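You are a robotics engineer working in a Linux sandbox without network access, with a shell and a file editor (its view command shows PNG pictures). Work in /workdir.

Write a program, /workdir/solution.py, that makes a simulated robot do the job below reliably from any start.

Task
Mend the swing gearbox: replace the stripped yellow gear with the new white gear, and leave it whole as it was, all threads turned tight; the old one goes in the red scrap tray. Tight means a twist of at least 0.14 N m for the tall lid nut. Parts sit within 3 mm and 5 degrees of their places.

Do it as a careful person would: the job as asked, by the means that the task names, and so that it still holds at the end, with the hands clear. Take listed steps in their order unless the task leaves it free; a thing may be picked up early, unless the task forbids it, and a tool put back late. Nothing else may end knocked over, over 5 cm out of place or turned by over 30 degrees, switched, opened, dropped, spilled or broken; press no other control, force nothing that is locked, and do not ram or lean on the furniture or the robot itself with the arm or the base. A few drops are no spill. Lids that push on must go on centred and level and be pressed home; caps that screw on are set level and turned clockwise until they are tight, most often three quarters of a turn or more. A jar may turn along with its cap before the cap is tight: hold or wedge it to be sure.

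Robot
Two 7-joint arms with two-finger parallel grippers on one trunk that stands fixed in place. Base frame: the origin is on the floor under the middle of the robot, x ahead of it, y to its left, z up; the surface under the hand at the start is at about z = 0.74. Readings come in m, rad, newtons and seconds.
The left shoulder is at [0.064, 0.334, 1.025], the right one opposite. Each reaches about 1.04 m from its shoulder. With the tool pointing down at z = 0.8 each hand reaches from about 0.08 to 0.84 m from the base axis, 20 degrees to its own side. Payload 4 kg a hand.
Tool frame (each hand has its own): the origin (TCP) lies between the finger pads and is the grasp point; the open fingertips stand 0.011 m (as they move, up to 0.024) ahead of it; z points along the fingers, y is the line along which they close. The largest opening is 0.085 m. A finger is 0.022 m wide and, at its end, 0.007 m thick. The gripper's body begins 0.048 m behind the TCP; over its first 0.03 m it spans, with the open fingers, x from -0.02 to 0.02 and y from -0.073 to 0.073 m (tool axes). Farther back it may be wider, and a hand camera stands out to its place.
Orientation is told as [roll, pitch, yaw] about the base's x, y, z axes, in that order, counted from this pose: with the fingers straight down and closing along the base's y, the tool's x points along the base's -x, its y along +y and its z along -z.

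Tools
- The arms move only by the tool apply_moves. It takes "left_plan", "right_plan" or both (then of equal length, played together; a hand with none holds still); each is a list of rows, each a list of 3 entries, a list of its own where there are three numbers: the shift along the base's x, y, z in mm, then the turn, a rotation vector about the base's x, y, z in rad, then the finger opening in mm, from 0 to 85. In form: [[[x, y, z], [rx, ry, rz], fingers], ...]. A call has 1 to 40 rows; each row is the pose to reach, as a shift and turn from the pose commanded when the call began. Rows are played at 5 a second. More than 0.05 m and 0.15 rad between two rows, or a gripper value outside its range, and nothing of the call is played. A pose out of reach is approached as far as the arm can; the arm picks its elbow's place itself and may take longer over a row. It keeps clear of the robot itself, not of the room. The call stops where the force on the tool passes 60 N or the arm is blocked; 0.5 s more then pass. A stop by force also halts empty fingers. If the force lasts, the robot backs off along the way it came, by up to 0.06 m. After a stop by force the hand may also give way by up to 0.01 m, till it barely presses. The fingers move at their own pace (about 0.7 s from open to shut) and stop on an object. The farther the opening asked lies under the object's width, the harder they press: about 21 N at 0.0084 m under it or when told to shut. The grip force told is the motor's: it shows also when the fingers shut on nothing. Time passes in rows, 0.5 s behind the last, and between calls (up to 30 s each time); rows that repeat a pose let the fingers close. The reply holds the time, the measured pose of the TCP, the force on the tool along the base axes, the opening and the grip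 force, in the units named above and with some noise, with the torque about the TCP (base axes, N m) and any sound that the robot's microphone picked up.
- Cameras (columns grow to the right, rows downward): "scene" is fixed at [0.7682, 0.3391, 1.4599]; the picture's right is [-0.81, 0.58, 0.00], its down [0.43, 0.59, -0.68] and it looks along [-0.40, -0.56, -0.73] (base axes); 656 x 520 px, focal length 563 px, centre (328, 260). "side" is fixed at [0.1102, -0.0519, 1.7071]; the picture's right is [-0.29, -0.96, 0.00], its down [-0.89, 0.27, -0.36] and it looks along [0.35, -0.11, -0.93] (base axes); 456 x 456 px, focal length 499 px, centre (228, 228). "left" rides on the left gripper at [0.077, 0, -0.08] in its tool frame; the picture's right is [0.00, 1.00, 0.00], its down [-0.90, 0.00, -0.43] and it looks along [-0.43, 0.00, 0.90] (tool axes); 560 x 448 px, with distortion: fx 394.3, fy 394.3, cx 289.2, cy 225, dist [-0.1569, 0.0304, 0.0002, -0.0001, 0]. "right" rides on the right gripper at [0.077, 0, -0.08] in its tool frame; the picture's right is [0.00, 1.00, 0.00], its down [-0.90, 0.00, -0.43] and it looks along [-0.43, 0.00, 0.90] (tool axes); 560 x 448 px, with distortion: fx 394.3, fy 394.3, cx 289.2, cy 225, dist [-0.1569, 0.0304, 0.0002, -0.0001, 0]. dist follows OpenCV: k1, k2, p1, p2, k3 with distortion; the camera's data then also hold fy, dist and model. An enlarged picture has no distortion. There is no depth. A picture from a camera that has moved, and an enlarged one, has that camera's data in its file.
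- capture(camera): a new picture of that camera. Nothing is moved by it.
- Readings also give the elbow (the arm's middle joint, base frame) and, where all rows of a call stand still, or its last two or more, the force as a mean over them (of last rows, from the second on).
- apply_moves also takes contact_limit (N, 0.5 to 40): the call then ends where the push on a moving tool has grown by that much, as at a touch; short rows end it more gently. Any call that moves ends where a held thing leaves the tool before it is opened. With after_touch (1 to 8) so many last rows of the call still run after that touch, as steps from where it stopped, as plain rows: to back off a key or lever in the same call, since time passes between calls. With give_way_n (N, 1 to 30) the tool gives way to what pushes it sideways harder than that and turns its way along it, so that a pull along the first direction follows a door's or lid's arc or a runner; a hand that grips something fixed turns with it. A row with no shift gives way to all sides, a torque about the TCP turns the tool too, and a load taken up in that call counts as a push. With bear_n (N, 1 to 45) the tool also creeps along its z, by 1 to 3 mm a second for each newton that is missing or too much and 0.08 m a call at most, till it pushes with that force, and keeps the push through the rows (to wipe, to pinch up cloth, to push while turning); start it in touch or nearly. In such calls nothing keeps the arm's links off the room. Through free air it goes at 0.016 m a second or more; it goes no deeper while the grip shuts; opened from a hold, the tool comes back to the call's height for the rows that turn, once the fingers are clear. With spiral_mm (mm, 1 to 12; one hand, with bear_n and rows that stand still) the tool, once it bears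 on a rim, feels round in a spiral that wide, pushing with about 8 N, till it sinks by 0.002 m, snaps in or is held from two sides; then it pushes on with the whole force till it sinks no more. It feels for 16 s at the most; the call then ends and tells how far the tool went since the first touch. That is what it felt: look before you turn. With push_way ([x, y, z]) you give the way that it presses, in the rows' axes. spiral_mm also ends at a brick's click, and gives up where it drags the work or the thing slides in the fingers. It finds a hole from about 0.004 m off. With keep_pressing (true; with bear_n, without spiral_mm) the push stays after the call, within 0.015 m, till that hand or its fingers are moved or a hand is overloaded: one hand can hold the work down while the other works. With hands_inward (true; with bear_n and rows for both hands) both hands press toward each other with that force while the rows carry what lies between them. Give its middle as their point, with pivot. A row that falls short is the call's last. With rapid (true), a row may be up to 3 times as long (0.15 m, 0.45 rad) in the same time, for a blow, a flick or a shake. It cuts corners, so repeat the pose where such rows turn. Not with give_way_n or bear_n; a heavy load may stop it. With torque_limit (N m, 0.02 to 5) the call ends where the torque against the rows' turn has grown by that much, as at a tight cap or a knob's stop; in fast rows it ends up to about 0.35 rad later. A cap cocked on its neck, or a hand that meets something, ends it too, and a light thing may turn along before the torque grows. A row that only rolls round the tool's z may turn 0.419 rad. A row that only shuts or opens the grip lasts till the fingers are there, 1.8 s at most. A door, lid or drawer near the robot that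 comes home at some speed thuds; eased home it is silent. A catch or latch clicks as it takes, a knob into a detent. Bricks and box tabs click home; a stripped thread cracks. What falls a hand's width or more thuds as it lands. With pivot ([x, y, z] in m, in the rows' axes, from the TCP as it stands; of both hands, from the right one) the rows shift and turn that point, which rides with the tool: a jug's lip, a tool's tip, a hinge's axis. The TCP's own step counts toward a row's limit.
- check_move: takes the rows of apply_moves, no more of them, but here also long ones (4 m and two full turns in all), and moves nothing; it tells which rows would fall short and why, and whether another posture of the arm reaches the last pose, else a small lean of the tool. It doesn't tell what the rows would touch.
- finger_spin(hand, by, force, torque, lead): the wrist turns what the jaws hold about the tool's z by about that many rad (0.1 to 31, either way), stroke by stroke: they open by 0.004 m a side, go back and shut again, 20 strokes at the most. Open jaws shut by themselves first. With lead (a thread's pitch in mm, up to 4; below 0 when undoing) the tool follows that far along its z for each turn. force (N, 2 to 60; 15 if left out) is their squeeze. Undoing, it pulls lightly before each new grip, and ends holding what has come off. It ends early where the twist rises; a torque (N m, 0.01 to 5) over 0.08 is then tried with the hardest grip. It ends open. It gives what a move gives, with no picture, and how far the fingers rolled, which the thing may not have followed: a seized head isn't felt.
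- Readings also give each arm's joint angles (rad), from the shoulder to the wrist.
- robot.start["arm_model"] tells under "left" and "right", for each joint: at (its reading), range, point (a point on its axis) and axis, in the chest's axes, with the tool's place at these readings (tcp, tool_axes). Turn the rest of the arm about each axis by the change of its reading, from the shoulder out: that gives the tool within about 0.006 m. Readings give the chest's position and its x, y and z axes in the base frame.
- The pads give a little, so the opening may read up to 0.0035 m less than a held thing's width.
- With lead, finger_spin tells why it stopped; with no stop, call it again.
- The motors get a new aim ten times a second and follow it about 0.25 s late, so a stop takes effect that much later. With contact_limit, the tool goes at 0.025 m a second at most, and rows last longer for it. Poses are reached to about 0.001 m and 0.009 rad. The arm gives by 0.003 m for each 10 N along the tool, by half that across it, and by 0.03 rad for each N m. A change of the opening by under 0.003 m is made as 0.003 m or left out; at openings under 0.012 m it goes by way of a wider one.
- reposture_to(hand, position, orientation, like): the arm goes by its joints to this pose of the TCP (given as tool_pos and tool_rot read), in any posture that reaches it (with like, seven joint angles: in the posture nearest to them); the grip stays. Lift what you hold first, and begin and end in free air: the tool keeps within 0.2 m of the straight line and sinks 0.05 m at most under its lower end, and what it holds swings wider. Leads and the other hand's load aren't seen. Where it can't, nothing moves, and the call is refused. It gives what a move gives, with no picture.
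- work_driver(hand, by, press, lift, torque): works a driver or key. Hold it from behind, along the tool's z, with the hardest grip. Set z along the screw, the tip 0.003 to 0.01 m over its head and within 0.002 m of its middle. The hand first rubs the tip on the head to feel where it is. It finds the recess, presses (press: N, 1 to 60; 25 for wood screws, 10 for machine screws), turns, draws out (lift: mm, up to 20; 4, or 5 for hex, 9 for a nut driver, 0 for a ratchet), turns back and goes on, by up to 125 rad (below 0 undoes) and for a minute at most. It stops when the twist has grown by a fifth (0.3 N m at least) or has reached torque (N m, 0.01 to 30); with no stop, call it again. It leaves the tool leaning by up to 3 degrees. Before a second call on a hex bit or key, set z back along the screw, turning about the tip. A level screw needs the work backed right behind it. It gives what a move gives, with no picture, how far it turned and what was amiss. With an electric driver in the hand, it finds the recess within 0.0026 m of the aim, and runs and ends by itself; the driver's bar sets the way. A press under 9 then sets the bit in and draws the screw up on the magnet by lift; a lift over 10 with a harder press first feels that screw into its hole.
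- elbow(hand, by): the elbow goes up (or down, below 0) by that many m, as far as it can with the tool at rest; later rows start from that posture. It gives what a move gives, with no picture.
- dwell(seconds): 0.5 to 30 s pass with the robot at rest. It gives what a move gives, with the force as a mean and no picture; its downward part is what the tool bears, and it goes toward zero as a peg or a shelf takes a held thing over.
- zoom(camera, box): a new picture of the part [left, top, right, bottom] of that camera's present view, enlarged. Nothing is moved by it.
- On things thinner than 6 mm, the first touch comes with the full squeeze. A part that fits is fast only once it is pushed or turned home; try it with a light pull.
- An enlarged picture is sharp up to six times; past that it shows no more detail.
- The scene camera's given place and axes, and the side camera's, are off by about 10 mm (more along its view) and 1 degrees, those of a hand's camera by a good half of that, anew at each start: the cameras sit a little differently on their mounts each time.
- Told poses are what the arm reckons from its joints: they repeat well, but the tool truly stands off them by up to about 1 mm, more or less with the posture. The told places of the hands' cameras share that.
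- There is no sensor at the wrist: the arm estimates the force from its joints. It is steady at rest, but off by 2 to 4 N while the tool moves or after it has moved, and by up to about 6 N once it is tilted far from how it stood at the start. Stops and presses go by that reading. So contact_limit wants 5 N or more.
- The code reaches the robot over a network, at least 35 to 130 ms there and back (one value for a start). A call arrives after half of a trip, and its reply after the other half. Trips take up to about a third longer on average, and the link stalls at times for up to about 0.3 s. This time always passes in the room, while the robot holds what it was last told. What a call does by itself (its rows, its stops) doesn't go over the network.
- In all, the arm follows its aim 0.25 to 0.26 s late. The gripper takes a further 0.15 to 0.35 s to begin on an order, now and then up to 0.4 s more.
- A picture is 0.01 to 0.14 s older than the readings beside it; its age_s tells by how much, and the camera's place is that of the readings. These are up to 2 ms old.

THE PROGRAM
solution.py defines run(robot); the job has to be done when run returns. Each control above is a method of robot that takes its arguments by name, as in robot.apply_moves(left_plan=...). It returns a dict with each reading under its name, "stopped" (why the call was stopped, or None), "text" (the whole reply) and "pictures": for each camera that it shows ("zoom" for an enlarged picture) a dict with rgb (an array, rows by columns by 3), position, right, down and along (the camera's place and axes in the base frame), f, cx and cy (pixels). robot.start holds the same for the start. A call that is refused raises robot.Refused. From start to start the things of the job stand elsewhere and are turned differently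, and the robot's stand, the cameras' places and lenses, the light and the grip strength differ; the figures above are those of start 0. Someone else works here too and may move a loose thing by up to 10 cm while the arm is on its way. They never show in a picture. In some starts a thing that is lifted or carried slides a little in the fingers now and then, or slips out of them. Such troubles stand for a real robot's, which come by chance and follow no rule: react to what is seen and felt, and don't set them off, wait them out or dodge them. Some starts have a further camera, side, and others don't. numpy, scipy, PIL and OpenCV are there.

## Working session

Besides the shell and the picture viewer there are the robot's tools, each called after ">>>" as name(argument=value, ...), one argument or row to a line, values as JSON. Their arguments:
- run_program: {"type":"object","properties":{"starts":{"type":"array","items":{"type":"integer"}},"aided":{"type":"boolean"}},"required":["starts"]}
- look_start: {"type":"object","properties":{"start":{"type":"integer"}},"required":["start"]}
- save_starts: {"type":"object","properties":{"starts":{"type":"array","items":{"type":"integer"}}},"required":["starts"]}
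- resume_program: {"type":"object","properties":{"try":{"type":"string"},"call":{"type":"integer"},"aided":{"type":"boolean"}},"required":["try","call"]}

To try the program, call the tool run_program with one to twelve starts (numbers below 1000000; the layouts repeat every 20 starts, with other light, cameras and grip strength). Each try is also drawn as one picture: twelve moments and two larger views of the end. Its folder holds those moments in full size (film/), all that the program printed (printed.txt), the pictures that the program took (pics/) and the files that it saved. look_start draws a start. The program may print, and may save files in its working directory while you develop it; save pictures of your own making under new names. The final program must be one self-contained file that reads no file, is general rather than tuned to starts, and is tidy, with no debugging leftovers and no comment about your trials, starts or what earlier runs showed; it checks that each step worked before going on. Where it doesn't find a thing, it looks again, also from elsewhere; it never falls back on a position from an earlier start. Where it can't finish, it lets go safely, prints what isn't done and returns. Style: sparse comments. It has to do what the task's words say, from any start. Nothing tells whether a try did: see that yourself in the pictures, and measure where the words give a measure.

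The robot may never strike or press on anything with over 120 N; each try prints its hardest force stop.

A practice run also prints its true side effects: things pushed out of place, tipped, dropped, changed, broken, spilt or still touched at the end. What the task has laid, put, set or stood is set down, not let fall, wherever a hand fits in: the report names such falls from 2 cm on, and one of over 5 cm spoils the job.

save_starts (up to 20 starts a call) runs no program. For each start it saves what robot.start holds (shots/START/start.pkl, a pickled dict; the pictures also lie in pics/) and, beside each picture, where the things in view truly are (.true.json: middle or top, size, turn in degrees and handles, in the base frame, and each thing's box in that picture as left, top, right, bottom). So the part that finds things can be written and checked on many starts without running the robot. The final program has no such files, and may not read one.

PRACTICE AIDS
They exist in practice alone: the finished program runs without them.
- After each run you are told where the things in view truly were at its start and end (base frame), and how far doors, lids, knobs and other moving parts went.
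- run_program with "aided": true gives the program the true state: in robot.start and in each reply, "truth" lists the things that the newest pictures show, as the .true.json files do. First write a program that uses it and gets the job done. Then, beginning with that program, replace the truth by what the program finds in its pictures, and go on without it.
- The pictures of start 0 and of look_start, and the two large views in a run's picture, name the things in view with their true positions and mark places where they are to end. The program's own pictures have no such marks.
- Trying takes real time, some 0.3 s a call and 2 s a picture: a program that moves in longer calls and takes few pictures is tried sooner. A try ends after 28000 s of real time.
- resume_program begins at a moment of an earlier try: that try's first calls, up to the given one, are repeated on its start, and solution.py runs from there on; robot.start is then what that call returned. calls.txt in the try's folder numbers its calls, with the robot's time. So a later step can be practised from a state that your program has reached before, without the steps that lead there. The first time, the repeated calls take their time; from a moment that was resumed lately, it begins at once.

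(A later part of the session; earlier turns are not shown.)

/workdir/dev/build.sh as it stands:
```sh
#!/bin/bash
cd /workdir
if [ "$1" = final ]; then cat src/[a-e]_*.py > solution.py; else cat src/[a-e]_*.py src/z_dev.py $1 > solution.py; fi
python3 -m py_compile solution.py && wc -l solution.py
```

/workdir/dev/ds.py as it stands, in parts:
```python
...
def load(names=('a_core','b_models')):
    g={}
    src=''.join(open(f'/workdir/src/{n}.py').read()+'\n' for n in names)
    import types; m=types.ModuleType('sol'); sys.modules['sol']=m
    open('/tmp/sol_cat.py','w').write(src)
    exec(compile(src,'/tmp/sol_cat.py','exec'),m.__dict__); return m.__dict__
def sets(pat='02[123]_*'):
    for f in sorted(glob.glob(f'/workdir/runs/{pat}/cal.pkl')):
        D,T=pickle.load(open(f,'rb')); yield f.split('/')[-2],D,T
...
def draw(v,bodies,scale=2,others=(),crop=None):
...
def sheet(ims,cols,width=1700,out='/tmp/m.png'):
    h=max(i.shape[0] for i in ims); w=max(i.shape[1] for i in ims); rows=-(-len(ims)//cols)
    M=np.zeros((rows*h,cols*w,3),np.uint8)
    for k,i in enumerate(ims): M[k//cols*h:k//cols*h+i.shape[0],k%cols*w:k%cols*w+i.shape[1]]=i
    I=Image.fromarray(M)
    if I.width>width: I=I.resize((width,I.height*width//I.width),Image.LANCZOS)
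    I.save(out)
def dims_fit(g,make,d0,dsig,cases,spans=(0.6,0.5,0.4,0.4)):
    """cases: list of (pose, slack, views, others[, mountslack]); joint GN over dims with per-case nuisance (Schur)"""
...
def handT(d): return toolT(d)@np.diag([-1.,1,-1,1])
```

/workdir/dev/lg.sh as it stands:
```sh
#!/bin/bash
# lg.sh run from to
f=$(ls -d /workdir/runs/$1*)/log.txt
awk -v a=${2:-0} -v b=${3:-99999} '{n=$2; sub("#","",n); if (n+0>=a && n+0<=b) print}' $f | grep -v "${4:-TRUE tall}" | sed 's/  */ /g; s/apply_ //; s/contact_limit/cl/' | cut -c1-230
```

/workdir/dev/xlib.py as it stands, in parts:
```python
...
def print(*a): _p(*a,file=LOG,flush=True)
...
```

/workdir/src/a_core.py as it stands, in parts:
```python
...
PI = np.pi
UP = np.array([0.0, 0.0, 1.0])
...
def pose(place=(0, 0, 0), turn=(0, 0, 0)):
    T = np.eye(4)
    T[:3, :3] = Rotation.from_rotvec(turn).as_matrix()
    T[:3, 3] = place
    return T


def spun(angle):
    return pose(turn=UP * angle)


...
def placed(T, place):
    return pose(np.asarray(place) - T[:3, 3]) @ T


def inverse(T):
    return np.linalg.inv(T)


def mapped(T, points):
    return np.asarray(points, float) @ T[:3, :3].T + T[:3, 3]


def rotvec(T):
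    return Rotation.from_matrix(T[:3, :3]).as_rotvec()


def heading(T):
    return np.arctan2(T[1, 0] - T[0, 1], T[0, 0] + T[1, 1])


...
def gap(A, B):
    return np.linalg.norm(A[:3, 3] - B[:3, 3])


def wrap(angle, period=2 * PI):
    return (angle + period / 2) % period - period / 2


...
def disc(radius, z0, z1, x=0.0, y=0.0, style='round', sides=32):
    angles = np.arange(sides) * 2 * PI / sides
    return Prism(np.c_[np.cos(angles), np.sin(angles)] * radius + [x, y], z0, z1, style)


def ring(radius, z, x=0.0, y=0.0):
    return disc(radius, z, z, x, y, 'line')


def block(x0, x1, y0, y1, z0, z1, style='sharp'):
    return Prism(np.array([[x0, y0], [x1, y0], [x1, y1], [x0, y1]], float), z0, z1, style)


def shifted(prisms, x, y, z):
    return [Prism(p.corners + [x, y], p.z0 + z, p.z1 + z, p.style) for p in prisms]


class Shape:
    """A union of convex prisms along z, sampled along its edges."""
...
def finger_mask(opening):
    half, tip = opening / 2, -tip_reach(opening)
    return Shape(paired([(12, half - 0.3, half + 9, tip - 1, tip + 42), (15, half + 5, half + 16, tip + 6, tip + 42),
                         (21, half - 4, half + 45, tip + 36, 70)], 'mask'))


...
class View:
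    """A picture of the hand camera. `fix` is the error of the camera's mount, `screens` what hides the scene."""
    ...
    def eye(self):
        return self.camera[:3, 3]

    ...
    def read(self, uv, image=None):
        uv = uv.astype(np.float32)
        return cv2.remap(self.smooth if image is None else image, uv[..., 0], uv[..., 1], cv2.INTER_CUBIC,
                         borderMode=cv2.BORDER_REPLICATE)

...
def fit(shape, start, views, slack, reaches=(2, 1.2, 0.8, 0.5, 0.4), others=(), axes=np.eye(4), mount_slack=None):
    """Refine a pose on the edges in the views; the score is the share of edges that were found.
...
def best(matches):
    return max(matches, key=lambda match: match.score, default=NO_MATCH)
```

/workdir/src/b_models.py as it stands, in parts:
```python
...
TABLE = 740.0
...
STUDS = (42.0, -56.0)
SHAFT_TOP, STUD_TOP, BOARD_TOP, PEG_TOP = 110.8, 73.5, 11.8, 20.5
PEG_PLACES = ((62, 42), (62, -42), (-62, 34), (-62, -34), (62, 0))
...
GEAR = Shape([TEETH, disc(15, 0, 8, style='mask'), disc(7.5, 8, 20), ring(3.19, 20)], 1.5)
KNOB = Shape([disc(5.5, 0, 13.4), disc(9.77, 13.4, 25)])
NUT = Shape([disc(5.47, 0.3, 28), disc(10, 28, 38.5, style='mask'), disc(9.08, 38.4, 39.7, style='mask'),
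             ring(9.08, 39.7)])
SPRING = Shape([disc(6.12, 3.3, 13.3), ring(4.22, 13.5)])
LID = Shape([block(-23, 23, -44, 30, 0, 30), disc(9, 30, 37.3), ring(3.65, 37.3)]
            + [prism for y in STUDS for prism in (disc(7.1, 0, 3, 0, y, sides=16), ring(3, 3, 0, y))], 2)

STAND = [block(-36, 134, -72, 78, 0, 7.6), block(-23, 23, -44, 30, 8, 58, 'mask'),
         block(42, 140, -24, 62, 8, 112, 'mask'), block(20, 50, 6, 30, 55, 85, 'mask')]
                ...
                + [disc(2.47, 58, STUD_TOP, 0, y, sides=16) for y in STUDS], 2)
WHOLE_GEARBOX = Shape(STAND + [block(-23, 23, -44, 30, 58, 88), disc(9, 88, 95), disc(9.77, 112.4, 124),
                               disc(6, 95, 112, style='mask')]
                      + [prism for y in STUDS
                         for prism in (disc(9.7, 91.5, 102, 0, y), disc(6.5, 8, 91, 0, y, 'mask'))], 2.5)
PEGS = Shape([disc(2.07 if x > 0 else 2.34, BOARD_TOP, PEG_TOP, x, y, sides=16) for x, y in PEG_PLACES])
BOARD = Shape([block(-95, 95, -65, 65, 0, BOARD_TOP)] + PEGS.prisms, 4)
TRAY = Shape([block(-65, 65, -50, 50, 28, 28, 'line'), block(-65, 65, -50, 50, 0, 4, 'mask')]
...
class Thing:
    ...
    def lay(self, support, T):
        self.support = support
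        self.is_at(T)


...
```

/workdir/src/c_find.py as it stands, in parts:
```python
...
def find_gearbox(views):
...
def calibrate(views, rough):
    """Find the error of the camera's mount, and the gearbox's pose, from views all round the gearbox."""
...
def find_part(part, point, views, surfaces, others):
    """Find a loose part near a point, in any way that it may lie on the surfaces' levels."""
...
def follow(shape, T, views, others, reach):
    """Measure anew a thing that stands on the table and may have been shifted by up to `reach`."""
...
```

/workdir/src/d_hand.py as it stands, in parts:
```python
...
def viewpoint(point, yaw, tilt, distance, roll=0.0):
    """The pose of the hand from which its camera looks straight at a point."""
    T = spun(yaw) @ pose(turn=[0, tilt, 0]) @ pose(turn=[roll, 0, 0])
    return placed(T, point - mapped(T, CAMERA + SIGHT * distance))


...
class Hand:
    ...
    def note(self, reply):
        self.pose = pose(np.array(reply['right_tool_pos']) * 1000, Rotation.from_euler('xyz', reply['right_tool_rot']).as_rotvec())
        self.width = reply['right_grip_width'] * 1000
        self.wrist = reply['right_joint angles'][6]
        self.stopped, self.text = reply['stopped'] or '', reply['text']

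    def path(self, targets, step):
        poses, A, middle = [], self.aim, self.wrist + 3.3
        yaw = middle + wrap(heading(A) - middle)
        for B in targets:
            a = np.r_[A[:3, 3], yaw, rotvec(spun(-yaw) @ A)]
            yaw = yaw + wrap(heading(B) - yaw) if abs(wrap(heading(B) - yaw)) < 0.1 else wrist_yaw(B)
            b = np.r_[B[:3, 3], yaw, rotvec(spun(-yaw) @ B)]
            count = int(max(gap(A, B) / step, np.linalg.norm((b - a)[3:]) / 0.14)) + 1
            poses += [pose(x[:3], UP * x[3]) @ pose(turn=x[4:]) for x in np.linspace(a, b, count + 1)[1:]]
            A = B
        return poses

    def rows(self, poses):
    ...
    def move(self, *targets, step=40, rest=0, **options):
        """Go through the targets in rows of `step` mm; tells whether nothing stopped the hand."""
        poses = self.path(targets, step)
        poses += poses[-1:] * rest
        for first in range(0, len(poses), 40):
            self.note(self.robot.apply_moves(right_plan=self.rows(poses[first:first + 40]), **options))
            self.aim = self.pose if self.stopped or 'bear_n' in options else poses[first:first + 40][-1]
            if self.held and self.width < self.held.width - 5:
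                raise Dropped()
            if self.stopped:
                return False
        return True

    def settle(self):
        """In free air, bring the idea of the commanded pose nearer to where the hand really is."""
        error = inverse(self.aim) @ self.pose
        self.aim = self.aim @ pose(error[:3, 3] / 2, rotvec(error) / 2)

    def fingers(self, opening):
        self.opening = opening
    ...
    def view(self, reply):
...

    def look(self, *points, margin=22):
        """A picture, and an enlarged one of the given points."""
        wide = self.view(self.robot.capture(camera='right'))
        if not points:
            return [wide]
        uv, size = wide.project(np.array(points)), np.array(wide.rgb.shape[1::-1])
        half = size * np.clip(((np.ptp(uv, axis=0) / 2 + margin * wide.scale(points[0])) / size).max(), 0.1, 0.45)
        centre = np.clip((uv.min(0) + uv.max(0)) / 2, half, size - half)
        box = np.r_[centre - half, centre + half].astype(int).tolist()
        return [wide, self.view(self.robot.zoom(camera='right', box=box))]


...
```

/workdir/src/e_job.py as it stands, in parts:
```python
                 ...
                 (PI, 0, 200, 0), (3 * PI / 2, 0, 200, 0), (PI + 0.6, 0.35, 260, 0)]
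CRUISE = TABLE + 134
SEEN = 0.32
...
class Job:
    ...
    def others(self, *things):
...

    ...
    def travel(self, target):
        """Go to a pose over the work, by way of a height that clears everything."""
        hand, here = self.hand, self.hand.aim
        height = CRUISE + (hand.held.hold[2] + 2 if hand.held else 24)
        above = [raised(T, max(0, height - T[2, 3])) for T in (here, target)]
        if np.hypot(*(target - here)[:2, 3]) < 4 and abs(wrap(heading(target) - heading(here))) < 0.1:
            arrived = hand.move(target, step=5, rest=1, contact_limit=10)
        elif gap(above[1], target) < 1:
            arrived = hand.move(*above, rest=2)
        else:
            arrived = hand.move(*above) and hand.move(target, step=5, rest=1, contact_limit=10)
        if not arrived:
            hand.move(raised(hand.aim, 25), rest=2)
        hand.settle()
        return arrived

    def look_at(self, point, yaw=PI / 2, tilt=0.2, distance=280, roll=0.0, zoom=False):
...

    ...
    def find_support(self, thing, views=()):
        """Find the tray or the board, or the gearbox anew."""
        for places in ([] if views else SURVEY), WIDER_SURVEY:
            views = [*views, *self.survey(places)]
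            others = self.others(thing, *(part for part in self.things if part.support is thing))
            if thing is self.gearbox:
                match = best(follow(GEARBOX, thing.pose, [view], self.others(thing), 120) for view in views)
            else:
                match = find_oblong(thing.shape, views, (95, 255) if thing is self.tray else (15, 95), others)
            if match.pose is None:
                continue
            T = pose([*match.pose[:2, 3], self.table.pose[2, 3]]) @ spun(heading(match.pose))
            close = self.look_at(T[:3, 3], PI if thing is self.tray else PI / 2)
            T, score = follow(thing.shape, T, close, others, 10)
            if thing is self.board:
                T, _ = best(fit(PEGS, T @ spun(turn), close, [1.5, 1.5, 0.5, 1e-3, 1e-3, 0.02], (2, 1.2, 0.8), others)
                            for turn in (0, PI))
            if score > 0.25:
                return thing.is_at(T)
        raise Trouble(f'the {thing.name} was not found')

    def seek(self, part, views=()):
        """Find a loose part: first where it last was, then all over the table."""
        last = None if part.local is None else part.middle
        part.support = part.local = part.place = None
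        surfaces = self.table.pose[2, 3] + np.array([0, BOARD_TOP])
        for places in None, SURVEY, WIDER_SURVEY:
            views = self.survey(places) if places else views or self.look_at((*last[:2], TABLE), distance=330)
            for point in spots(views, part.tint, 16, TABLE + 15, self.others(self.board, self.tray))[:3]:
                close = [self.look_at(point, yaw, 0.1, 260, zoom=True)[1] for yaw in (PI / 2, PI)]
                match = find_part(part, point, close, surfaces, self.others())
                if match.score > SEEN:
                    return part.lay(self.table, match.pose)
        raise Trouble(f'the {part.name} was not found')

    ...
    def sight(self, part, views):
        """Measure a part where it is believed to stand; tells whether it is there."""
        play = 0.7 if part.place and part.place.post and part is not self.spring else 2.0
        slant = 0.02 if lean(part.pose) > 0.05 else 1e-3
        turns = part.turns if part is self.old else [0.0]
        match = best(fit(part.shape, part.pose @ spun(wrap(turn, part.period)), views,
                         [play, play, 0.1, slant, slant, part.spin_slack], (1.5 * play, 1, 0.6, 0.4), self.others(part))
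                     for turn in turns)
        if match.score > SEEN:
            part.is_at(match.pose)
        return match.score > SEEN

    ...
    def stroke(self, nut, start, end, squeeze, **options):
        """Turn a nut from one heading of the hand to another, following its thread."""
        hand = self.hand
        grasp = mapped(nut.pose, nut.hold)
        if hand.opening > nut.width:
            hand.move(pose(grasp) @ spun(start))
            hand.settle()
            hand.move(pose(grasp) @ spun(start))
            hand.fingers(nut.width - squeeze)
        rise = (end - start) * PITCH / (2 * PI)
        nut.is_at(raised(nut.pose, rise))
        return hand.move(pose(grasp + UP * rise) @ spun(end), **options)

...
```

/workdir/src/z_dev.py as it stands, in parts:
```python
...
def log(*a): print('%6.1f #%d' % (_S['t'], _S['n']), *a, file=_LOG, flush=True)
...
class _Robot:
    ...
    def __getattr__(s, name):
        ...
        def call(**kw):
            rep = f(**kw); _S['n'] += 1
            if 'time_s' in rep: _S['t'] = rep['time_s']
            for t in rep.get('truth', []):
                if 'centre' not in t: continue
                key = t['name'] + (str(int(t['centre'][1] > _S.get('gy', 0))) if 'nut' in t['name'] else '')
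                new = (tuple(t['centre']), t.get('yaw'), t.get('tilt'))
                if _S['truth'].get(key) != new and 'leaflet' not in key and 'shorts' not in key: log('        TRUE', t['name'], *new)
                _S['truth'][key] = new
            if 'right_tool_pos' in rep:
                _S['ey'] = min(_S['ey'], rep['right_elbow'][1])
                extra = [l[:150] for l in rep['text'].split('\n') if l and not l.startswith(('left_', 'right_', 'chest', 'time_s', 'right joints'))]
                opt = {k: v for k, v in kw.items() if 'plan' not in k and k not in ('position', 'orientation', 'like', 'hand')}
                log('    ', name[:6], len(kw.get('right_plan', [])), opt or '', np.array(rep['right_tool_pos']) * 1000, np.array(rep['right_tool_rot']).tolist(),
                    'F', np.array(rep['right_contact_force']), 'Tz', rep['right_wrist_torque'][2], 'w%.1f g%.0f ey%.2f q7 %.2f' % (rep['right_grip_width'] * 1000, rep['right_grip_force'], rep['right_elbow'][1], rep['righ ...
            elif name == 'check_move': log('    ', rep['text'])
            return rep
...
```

View /workdir/runs/024_start0/film.png

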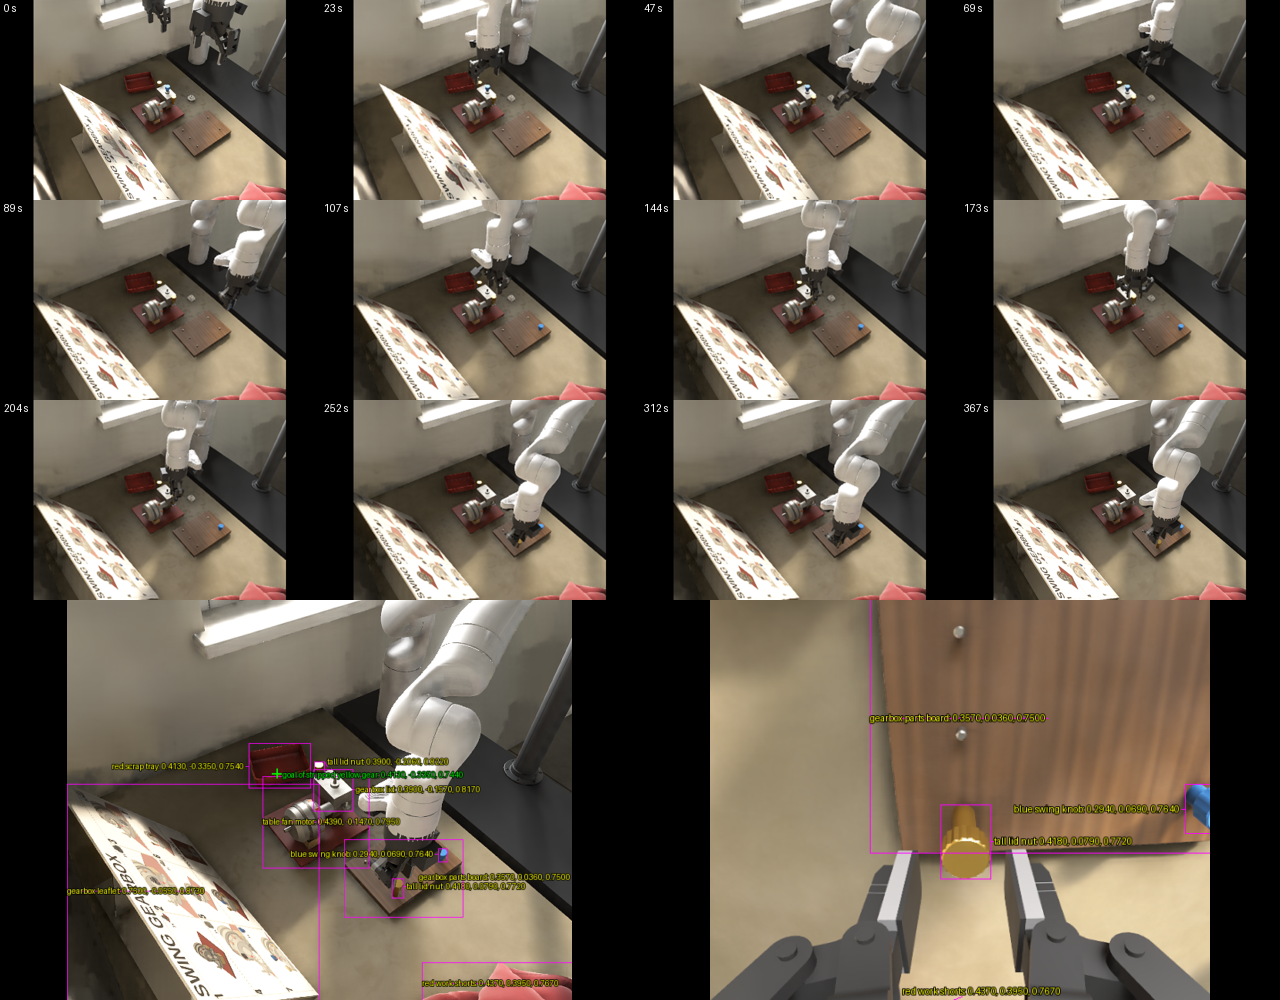

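```bash
cd /workdir && grep -m1 -o "stopped in row.*" runs/024_start0/calls.txt; cat > dev/t15.py <<'EOF'
import sys,time; sys.path.insert(0,'/workdir/dev')
from ds import *
g=load(['a_core','b_models','c_find']); globals().update(g)
FIX=pickle.load(open('dev/fix.pkl','rb'))
def views(name,D,tags): return [View(d['pic'],FIX[name],[(finger_mask(d['w']*1000),handT(d))]) for d in D if d['tag'] in tags]
def whole(d):
    x0,x1,y0,y1,zp,zl0,zl,zb,k0,k1,kr,n1,nr,lx,ly0,ly1=d
    return Shape([block(x0,x1,y0,y1,0,zp),*STAND[1:],block(-lx,lx,ly0,ly1,zl0,zl),disc(9,zl,zb),disc(kr,k0,k1),disc(6,95,112,style='mask')]+
      [p for y in STUDS for p in (disc(10,90,100.5,0,y,'mask'),disc(9,100,101.5,0,y,'mask'),ring(nr,n1,0,y),disc(5.47,62.5,90,0,y),disc(6.5,8,61,0,y,'mask'))],2.5)
d0=[-36,134,-72,78,7.6,58.4,88,95,112.4,124,9.77,101.9,9.08,23,-44,30]
cases=[]; S=list(sets())
for name,D,T in S:
    K=np.array(T['blue swing knob']['centre'])*1000
    V=views(name,D,['cal','survey']); P=fit(whole(d0),pose([K[0],K[1],740]),V,[2,2,.5,.002,.002,.01],(1.5,1,.6)).pose
    cases.append(dict(pose=pose([*P[:2,3],740])@spun(heading(P)),slack=[2,2,.5,.002,.002,.01],views=V,mount=[1,1,1,.003,.003,.003]))
d,sd,sc=dims_fit(g,whole,d0,[1]*len(d0),cases,(1,.6,.5,.4)); print(d,'\n',sd,sc.mean()); print(np.array([c['fit'][2,3] for c in cases]))
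FIX2={name:c['views'][0].fix for (name,_,_),c in zip(S,cases)}; pickle.dump(FIX2,open('dev/fix2.pkl','wb')); FIX=FIX2
sheet([draw(v,[(whole(d),c['fit'])],1) for c in cases[2:4] for v in c['views'][2:7:2]],3)
def board(d):
    bx,by,zt,zp,px,py,qy,r1,r2=d
    return Shape([block(-bx,bx,-by,by,0,zt)],5) if 0 else Shape([block(-bx,bx,-by,by,0,zt)]+[disc(r1 if x>0 else r2,zt,zp,x,y,sides=16) for x,y in ((px,py),(px,-py),(px,0),(-px,qy),(-px,-qy))],5)
cs=[]; d0=[95,65,11.8,20.5,62,42,34,2.07,2.34]
for (name,D,T),c in zip(S,cases):
    b=T['gearbox parts board']; B=pose([b['centre'][0]*1000,b['centre'][1]*1000,740])@spun(np.radians(b['yaw']+90))
    V=views(name,D,['board','gear','cal','survey']); G=pose(np.array(T['new white gear']['centre'])*1000-UP*10)
    O=[(WHOLE_GEARBOX,c['fit']),(Shape([disc(19,-3,22,style='mask')]),G)]
    B=fit(BOARD,B,V,[1,1,.3,.002,.002,.01],(2,1,.6),O).pose
    cs.append(dict(pose=pose([*B[:2,3],740])@spun(heading(B)),slack=[1,1,.5,.002,.002,.01],views=V,others=O))
d,sd,sc=dims_fit(g,board,d0,[1,1,1,1,1,1,1,.3,.3],cs,(1,.6,.5,.4)); print(d,'\n',sd,sc.mean()); print(np.array([c['fit'][2,3] for c in cs]))
EOF
time python3 dev/t15.py
```

```text
Traceback (most recent call last):
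ValueError: not enough values to unpack (expected 2, got 1)

During handling of the above exception, another exception occurred:

Traceback (most recent call last):
  File "/workdir/dev/t15.py", line 16, in <module>
    d,sd,sc=dims_fit(g,whole,d0,[1]*len(d0),cases,(1,.6,.5,.4)); print(d,'\n',sd,sc.mean()); print(np.array([c['fit'][2,3] for c in cases]))
            ~~~~~~~~^^^^^^^^^^^^^^^^^^^^^^^^^^^^^^^^^^^^^^^^^^^
  File "/workdir/dev/ds.py", line 46, in dims_fit
    m=g['fit'](sh,c['pose'],c['views'],c['slack'],(reach*1.5,reach),c.get('others',()),ms); T=m.pose; sc.append(m.score); c['fit']=T
  File "/tmp/sol_cat.py", line 303, in fit
    T, back = start, inverse(axes)
                     ~~~~~~~^^^^^^
  File "/tmp/sol_cat.py", line 42, in inverse
    return np.linalg.inv(T)
           ~~~~~~~~~~~~~^^^
numpy.linalg.LinAlgError: 1-dimensional array given. Array must be at least two-dimensional

real	0m10.537s
user	0m8.518s
sys	0m1.878s
```

View /tmp/m.png

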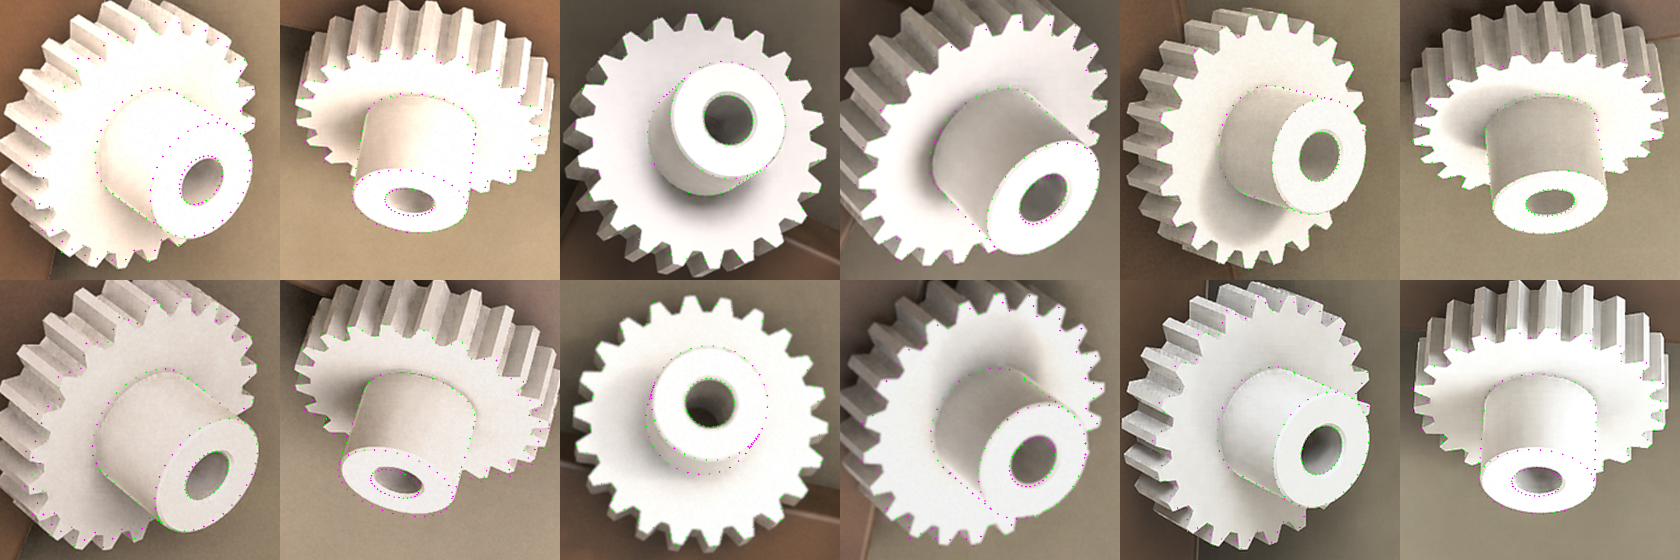

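```bash
cd /workdir && sed -i "s/c.get('others',()),ms); T=m.pose/c.get('others',()),mount_slack=ms); T=m.pose/" dev/ds.py && time python3 dev/t15.py
```

```text
[-36.006 133.909 -71.873  78.046   7.674  57.758  87.731  94.581 112.286 123.594   9.749 102.307   9.231  22.869 -44.029  29.795] 
 [0.028 0.045 0.026 0.027 0.075 0.139 0.058 0.08  0.081 0.062 0.009 0.059 0.008 0.007 0.015 0.017] 0.82175285
[740.389 740.209 740.537 740.145 739.938 740.298 740.289 740.397 740.584 740.38  739.627 739.949 740.203 739.671 740.33  740.188 739.839 740.196 740.412 740.875]
[94.937 64.875 10.8   18.786 61.949 41.864 33.947  1.974  2.261] 
 [0.011 0.011 0.023 0.028 0.009 0.016 0.012 0.007 0.007] 0.7675475
[741.369 741.287 741.49  741.206 740.796 741.168 740.798 741.765 741.659 741.127 740.559 741.197 741.445 740.49  741.325 741.252 740.373 741.021 741.066 741.574]
real	0m57.391s
user	0m53.458s
sys	0m3.548s
```

```bash
cd /workdir && python3 - <<'EOF'
def sub(f,*pairs):
    s=open(f).read()
    for a,b in pairs:
        assert s.count(a)>=1,(f,a)
        s=s.replace(a,b)
    open(f,'w').write(s)
sub('src/b_models.py',
 ("110.8, 73.5, 11.8, 20.5","110.8, 73.5, 12.0, 20.0"),
 ("KNOB = Shape([disc(5.5, 0, 13.4), disc(9.77, 13.4, 25)])","KNOB = Shape([disc(5.5, 0, 13.5), disc(9.75, 13.5, 24.8)])"),
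 ("""NUT = Shape([disc(5.47, 0.3, 28), disc(10, 28, 38.5, style='mask'), disc(9.08, 38.4, 39.7, style='mask'),
             ring(9.08, 39.7)])""","NUT = Shape([disc(5.47, 0.6, 28.5), disc(10, 28.5, 39, style='mask'), disc(9, 39, 40.3, style='mask'), ring(9.2, 40.5)])"),
 ("block(-23, 23, -44, 30, 0, 30), disc(9, 30, 37.3), ring(3.65, 37.3)","block(-22.9, 22.9, -44, 29.8, 0, 30), disc(9, 30, 36.9), ring(3.65, 36.9)"),
 ("block(-36, 134, -72, 78, 0, 7.6)","block(-36, 133.9, -71.9, 78, 0, 7.9)"),
 ("""STAND + [block(-23, 23, -44, 30, 58, 88), disc(9, 88, 95), disc(9.77, 112.4, 124),
                               disc(6, 95, 112, style='mask')]
                      + [prism for y in STUDS
                         for prism in (disc(9.7, 91.5, 102, 0, y), disc(6.5, 8, 91, 0, y, 'mask'))], 2.5)""",
  """STAND + shifted(LID.prisms[:2], 0, 0, 58) + shifted(KNOB.prisms, 0, 0, 99)
                      + [prism for y in STUDS for prism in (*shifted(NUT.prisms, 0, y, 62), disc(6.5, 8, 61, 0, y, 'mask'))], 2.5)"""),
 ("disc(2.07 if x > 0 else 2.34,","disc(2.0 if x > 0 else 2.26,"),
 ("block(-95, 95, -65, 65, 0, BOARD_TOP)","block(-94.9, 94.9, -64.9, 64.9, 1.1, BOARD_TOP)"))
sub('src/d_hand.py',
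 ("count = int(max(gap(A, B) / step, np.linalg.norm((b - a)[3:]) / 0.14)) + 1","count = int(max(gap(A, B) / step, (abs(b[3] - a[3]) + np.linalg.norm((b - a)[4:])) / 0.148)) + 1"),
 ("""            self.note(self.robot.apply_moves(right_plan=self.rows(poses[first:first + 40]), **options))
            self.aim = self.pose if self.stopped or 'bear_n' in options else poses[first:first + 40][-1]
""","""            start, played = self.aim, poses[first:first + 40]
            self.note(self.robot.apply_moves(right_plan=self.rows(played), **options))
            self.aim = self.pose if self.stopped or 'bear_n' in options else played[-1]
            if 'as was asked' in self.stopped and 'contact_limit' in options:
                way = (played[-1] - start)[:3, 3]
                share = (self.pose - start)[:3, 3] @ way / (way @ way + 1e-9)
                self.aim = placed(min(played, key=lambda T: gap(T, self.pose)), start[:3, 3] + share * way)
"""),
 ('''    def settle(self):
        """In free air, bring the idea of the commanded pose nearer to where the hand really is."""
        error = inverse(self.aim) @ self.pose
        self.aim = self.aim @ pose(error[:3, 3] / 2, rotvec(error) / 2)

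''',''),
 ("""        wide = self.view(self.robot.capture(camera='right'))
""","""        wide = self.view(self.robot.capture(camera='right'))
        lag = inverse(self.aim) @ self.pose
        self.aim = self.aim @ pose(0.5 * lag[:3, 3], 0.3 * rotvec(lag))
"""))
s=open('src/e_job.py').read()
s=s.replace("            hand.settle()\n","").replace("        hand.settle()\n","")
open('src/e_job.py','w').write(s)
sub('src/e_job.py',
 ("""            hand.move(pose(grasp) @ spun(start))
            hand.move(pose(grasp) @ spun(start))
""","""            hand.move(pose(grasp) @ spun(start))
"""),
 ("""            close = self.look_at(T[:3, 3], PI if thing is self.tray else PI / 2)
            T, score = follow(thing.shape, T, close, others, 10)
            if thing is self.board:
                T, _ = best(fit(PEGS, T @ spun(turn), close, [1.5, 1.5, 0.5, 1e-3, 1e-3, 0.02], (2, 1.2, 0.8), others)
                            for turn in (0, PI))
""","""            close = self.look_at(T[:3, 3], PI if thing is self.tray else PI / 2, 0.05, 270)
            T, score = follow(thing.shape, T, close, others, 10)
            if thing is self.board:
                close += self.look_at(T[:3, 3], PI / 2, 0.6, 270)
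                T, _ = best(fit(PEGS, T @ spun(turn), close, [1, 1, 1, 1e-3, 1e-3, 0.02], (2, 1.2, 0.8, 0.5), others)
                            for turn in (0, PI))
"""),
 ("""                close = [self.look_at(point, yaw, 0.1, 260, zoom=True)[1] for yaw in (PI / 2, PI)]
                match = find_part(part, point, close, surfaces, self.others())
                if match.score > SEEN:
                    return part.lay(self.table, match.pose)
""","""                self.travel(viewpoint(np.clip(point, (280, -340, TABLE), (460, 120, TABLE)), PI / 2, 0.35, 440))
                match = find_part(part, point, self.hand.look(point, margin=42)[1:], surfaces, self.others())
                if match.score > SEEN:
                    point = mapped(match.pose, UP * part.height / 2)
                    close = [self.look_at(point, PI / 2, tilt, 260, zoom=True)[1] for tilt in (0.55, 0.05)]
                    match = find_part(part, point, close, surfaces, self.others())
                if match.score > SEEN:
                    return part.lay(self.table, match.pose)
"""),
 ("self.others(self.board, self.tray))[:3]","self.others(self.board, self.tray))[:5]"),
 ("""        match = best(fit(part.shape, part.pose @ spun(wrap(turn, part.period)), views,
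                         [play, play, 0.1, slant, slant, part.spin_slack], (1.5 * play, 1, 0.6, 0.4), self.others(part))
                     for turn in turns)
""","""        match = best(fit(part.shape, part.pose @ spun(wrap(turn, part.period)), views,
                         [play, play, 0.2, slant, slant, part.spin_slack], (reach, 0.6, 0.4), self.others(part))
                     for turn in turns for reach in (1, 2.5))
"""),
 ("            match = find_gearbox","            match = find_gearbox") if 0 else ("CRUISE = TABLE + 134","CRUISE = TABLE + 134"))
sub('src/z_dev.py',
 ("""            for t in rep.get('truth', []):
                if 'centre' not in t: continue
                key = t['name'] + (str(int(t['centre'][1] > _S.get('gy', 0))) if 'nut' in t['name'] else '')
                new = (tuple(t['centre']), t.get('yaw'), t.get('tilt'))
                if _S['truth'].get(key) != new and 'leaflet' not in key and 'shorts' not in key: log('        TRUE', t['name'], *new)
                _S['truth'][key] = new
""","""            for t in rep.get('truth', []):
                if 'centre' not in t: continue
                new = (tuple(t['centre']), t.get('yaw'), t.get('tilt')); old = _S['truth'].setdefault(t['name'], [])
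                if new not in old[-(3 if 'nut' in t['name'] else 1):]:
                    if 'shorts' not in t['name']: log('        TRUE', t['name'], *new)
                    old.append(new)
"""),
 ("extra = [l[:150] for l in","extra = [l.replace('the force on the tool changed by as much as was asked; the commanded pose now', 'TOUCH')[:170] for l in"))
EOF
sed -i 's/\${4:-TRUE tall}/${4:-zzzz}/' dev/lg.sh; dev/build.sh; python3 dev/t12.py | cut -c1-150 | head -8; cat > dev/t16.py <<'EOF'
import sys,time; sys.path.insert(0,'/workdir/dev')
from ds import *
g=load(['a_core','b_models','c_find']); globals().update(g)
for name,D,T in sets():
    V=[View(d['pic'],np.eye(4),[(finger_mask(d['w']*1000),handT(d))]) for d in D if d['tag'] in('cal','survey')]
    r=find_gearbox(V[:2]).pose; m=calibrate(V[1:],pose([*r[:2,3],740])@spun(heading(r))); print(name[4:],'%.2f'%m.score,m.pose[:3,3],rotvec(m.pose))
EOF
python3 dev/t16.py
```

```text
1087 solution.py
start4 gb 0.89 [ 2.  2. -2.] 0.00 2.4s | 0.41 (0.00) [-0.5  1.7 -0.4] 1.2 0.5s | 0.91 (0.29) [-0.7  0.3 -0.4] 0.6 0.5s | gear rank 0 1.4 39
start5 gb 0.83 [-5. -2. -2.] -0.00 2.4s | 0.81 (0.43) [-0.8  0.3 -1. ] -0.1 0.5s | 0.78 (0.17) [-0.4  1.  -0.4] 0.0 0.5s | gear rank 0 1.8 33
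start20 gb 0.87 [2. 5. 0.] 0.01 2.4s | 0.80 (0.00) [-0.6  0.4 -1. ] -0.1 0.6s | 0.89 (0.25) [-0.3  0.8 -0.1] 0.3 0.4s | gear rank 0 4.6 27
start21 gb 0.74 [-5.  4. 12.] -0.01 2.3s | 0.49 (0.00) [-1.4 -0.7  1.6] -0.3 0.5s | 0.88 (0.18) [-0.4  1.   0.8] -0.2 0.4s | gear rank 0 5.1 16
start22 gb 0.94 [ 5. -3.  3.] 0.00 2.4s | 0.65 (0.00) [-0.7  1.1  1.3] -0.4 0.5s | 0.70 (0.00) [ 2.6  0.3 -1.9] 0.6 0.4s | gear rank 0 2.5 29
start23 gb 0.93 [-5. -5.  3.] 0.00 2.4s | 0.34 (0.00) [-0.6 -0.1  0.2] -0.6 0.6s | 0.61 (0.32) [-1.8  2.4 -5.1] 0.6 0.5s | gear rank 0 2.2 25
start26 gb 0.81 [-5. -3.  7.] 0.01 2.4s | 0.41 (0.00) [-0.6  1.  -1.2] -0.3 0.5s | 0.70 (0.00) [0.3 0.3 0. ] -0.4 0.4s | gear rank 0 3.0 25
start27 gb 0.86 [ 3. -5.  1.] -0.01 2.3s | 0.81 (0.00) [ 0.3 -0.5  0.2] 0.3 0.5s | 0.53 (0.27) [ 2.   1.1 -0.3] -1.7 0.4s | gear rank 0 3.6 22
start4 0.81 [ 390.037 -149.272  740.14 ] [ 0.001 -0.001  0.001]
start5 0.82 [ 389.776 -249.65   739.976] [ 0.002  0.001 -0.003]
start20 0.78 [ 389.584 -149.412  740.197] [-0.     0.001  0.002]
start21 0.79 [ 389.769 -149.771  739.916] [0.001 0.001 0.001]
start22 0.87 [ 389.599 -149.864  739.628] [-0.001  0.001 -0.   ]
start23 0.83 [ 389.281 -149.998  740.012] [ 0.001  0.001 -0.003]
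start26 0.80 [ 389.644 -149.957  740.032] [0.001 0.003 0.002]
start27 0.81 [ 390.239 -149.919  740.269] [ 0.001 -0.001 -0.002]
start28 0.79 [ 390.256 -149.437  740.529] [ 0.001 -0.001  0.001]
start29 0.83 [ 389.988 -150.138  740.158] [0.001 0.    0.   ]
start30 0.80 [ 390.084 -200.171  739.419] [-0.001  0.002 -0.003]
start31 0.84 [ 390.541 -149.875  739.703] [ 0.002 -0.002 -0.   ]
start32 0.80 [ 390.165 -150.593  739.884] [ 0.     0.    -0.002]
start33 0.82 [ 389.486 -150.937  739.372] [-0.002  0.002 -0.004]
start34 0.82 [ 389.856 -149.725  740.238] [ 0.001 -0.     0.   ]
start35 0.82 [ 390.419 -149.906  739.991] [ 0.001 -0.002 -0.   ]
start36 0.78 [ 390.127 -149.166  739.514] [ 0.001 -0.001  0.001]
start37 0.81 [ 390.498 -150.479  740.026] [-0.001  0.    -0.001]
start38 0.86 [ 390.316 -150.033  740.169] [-0.     0.    -0.001]
start39 0.83 [ 389.774 -148.834  740.841] [0.001 0.    0.005]
```

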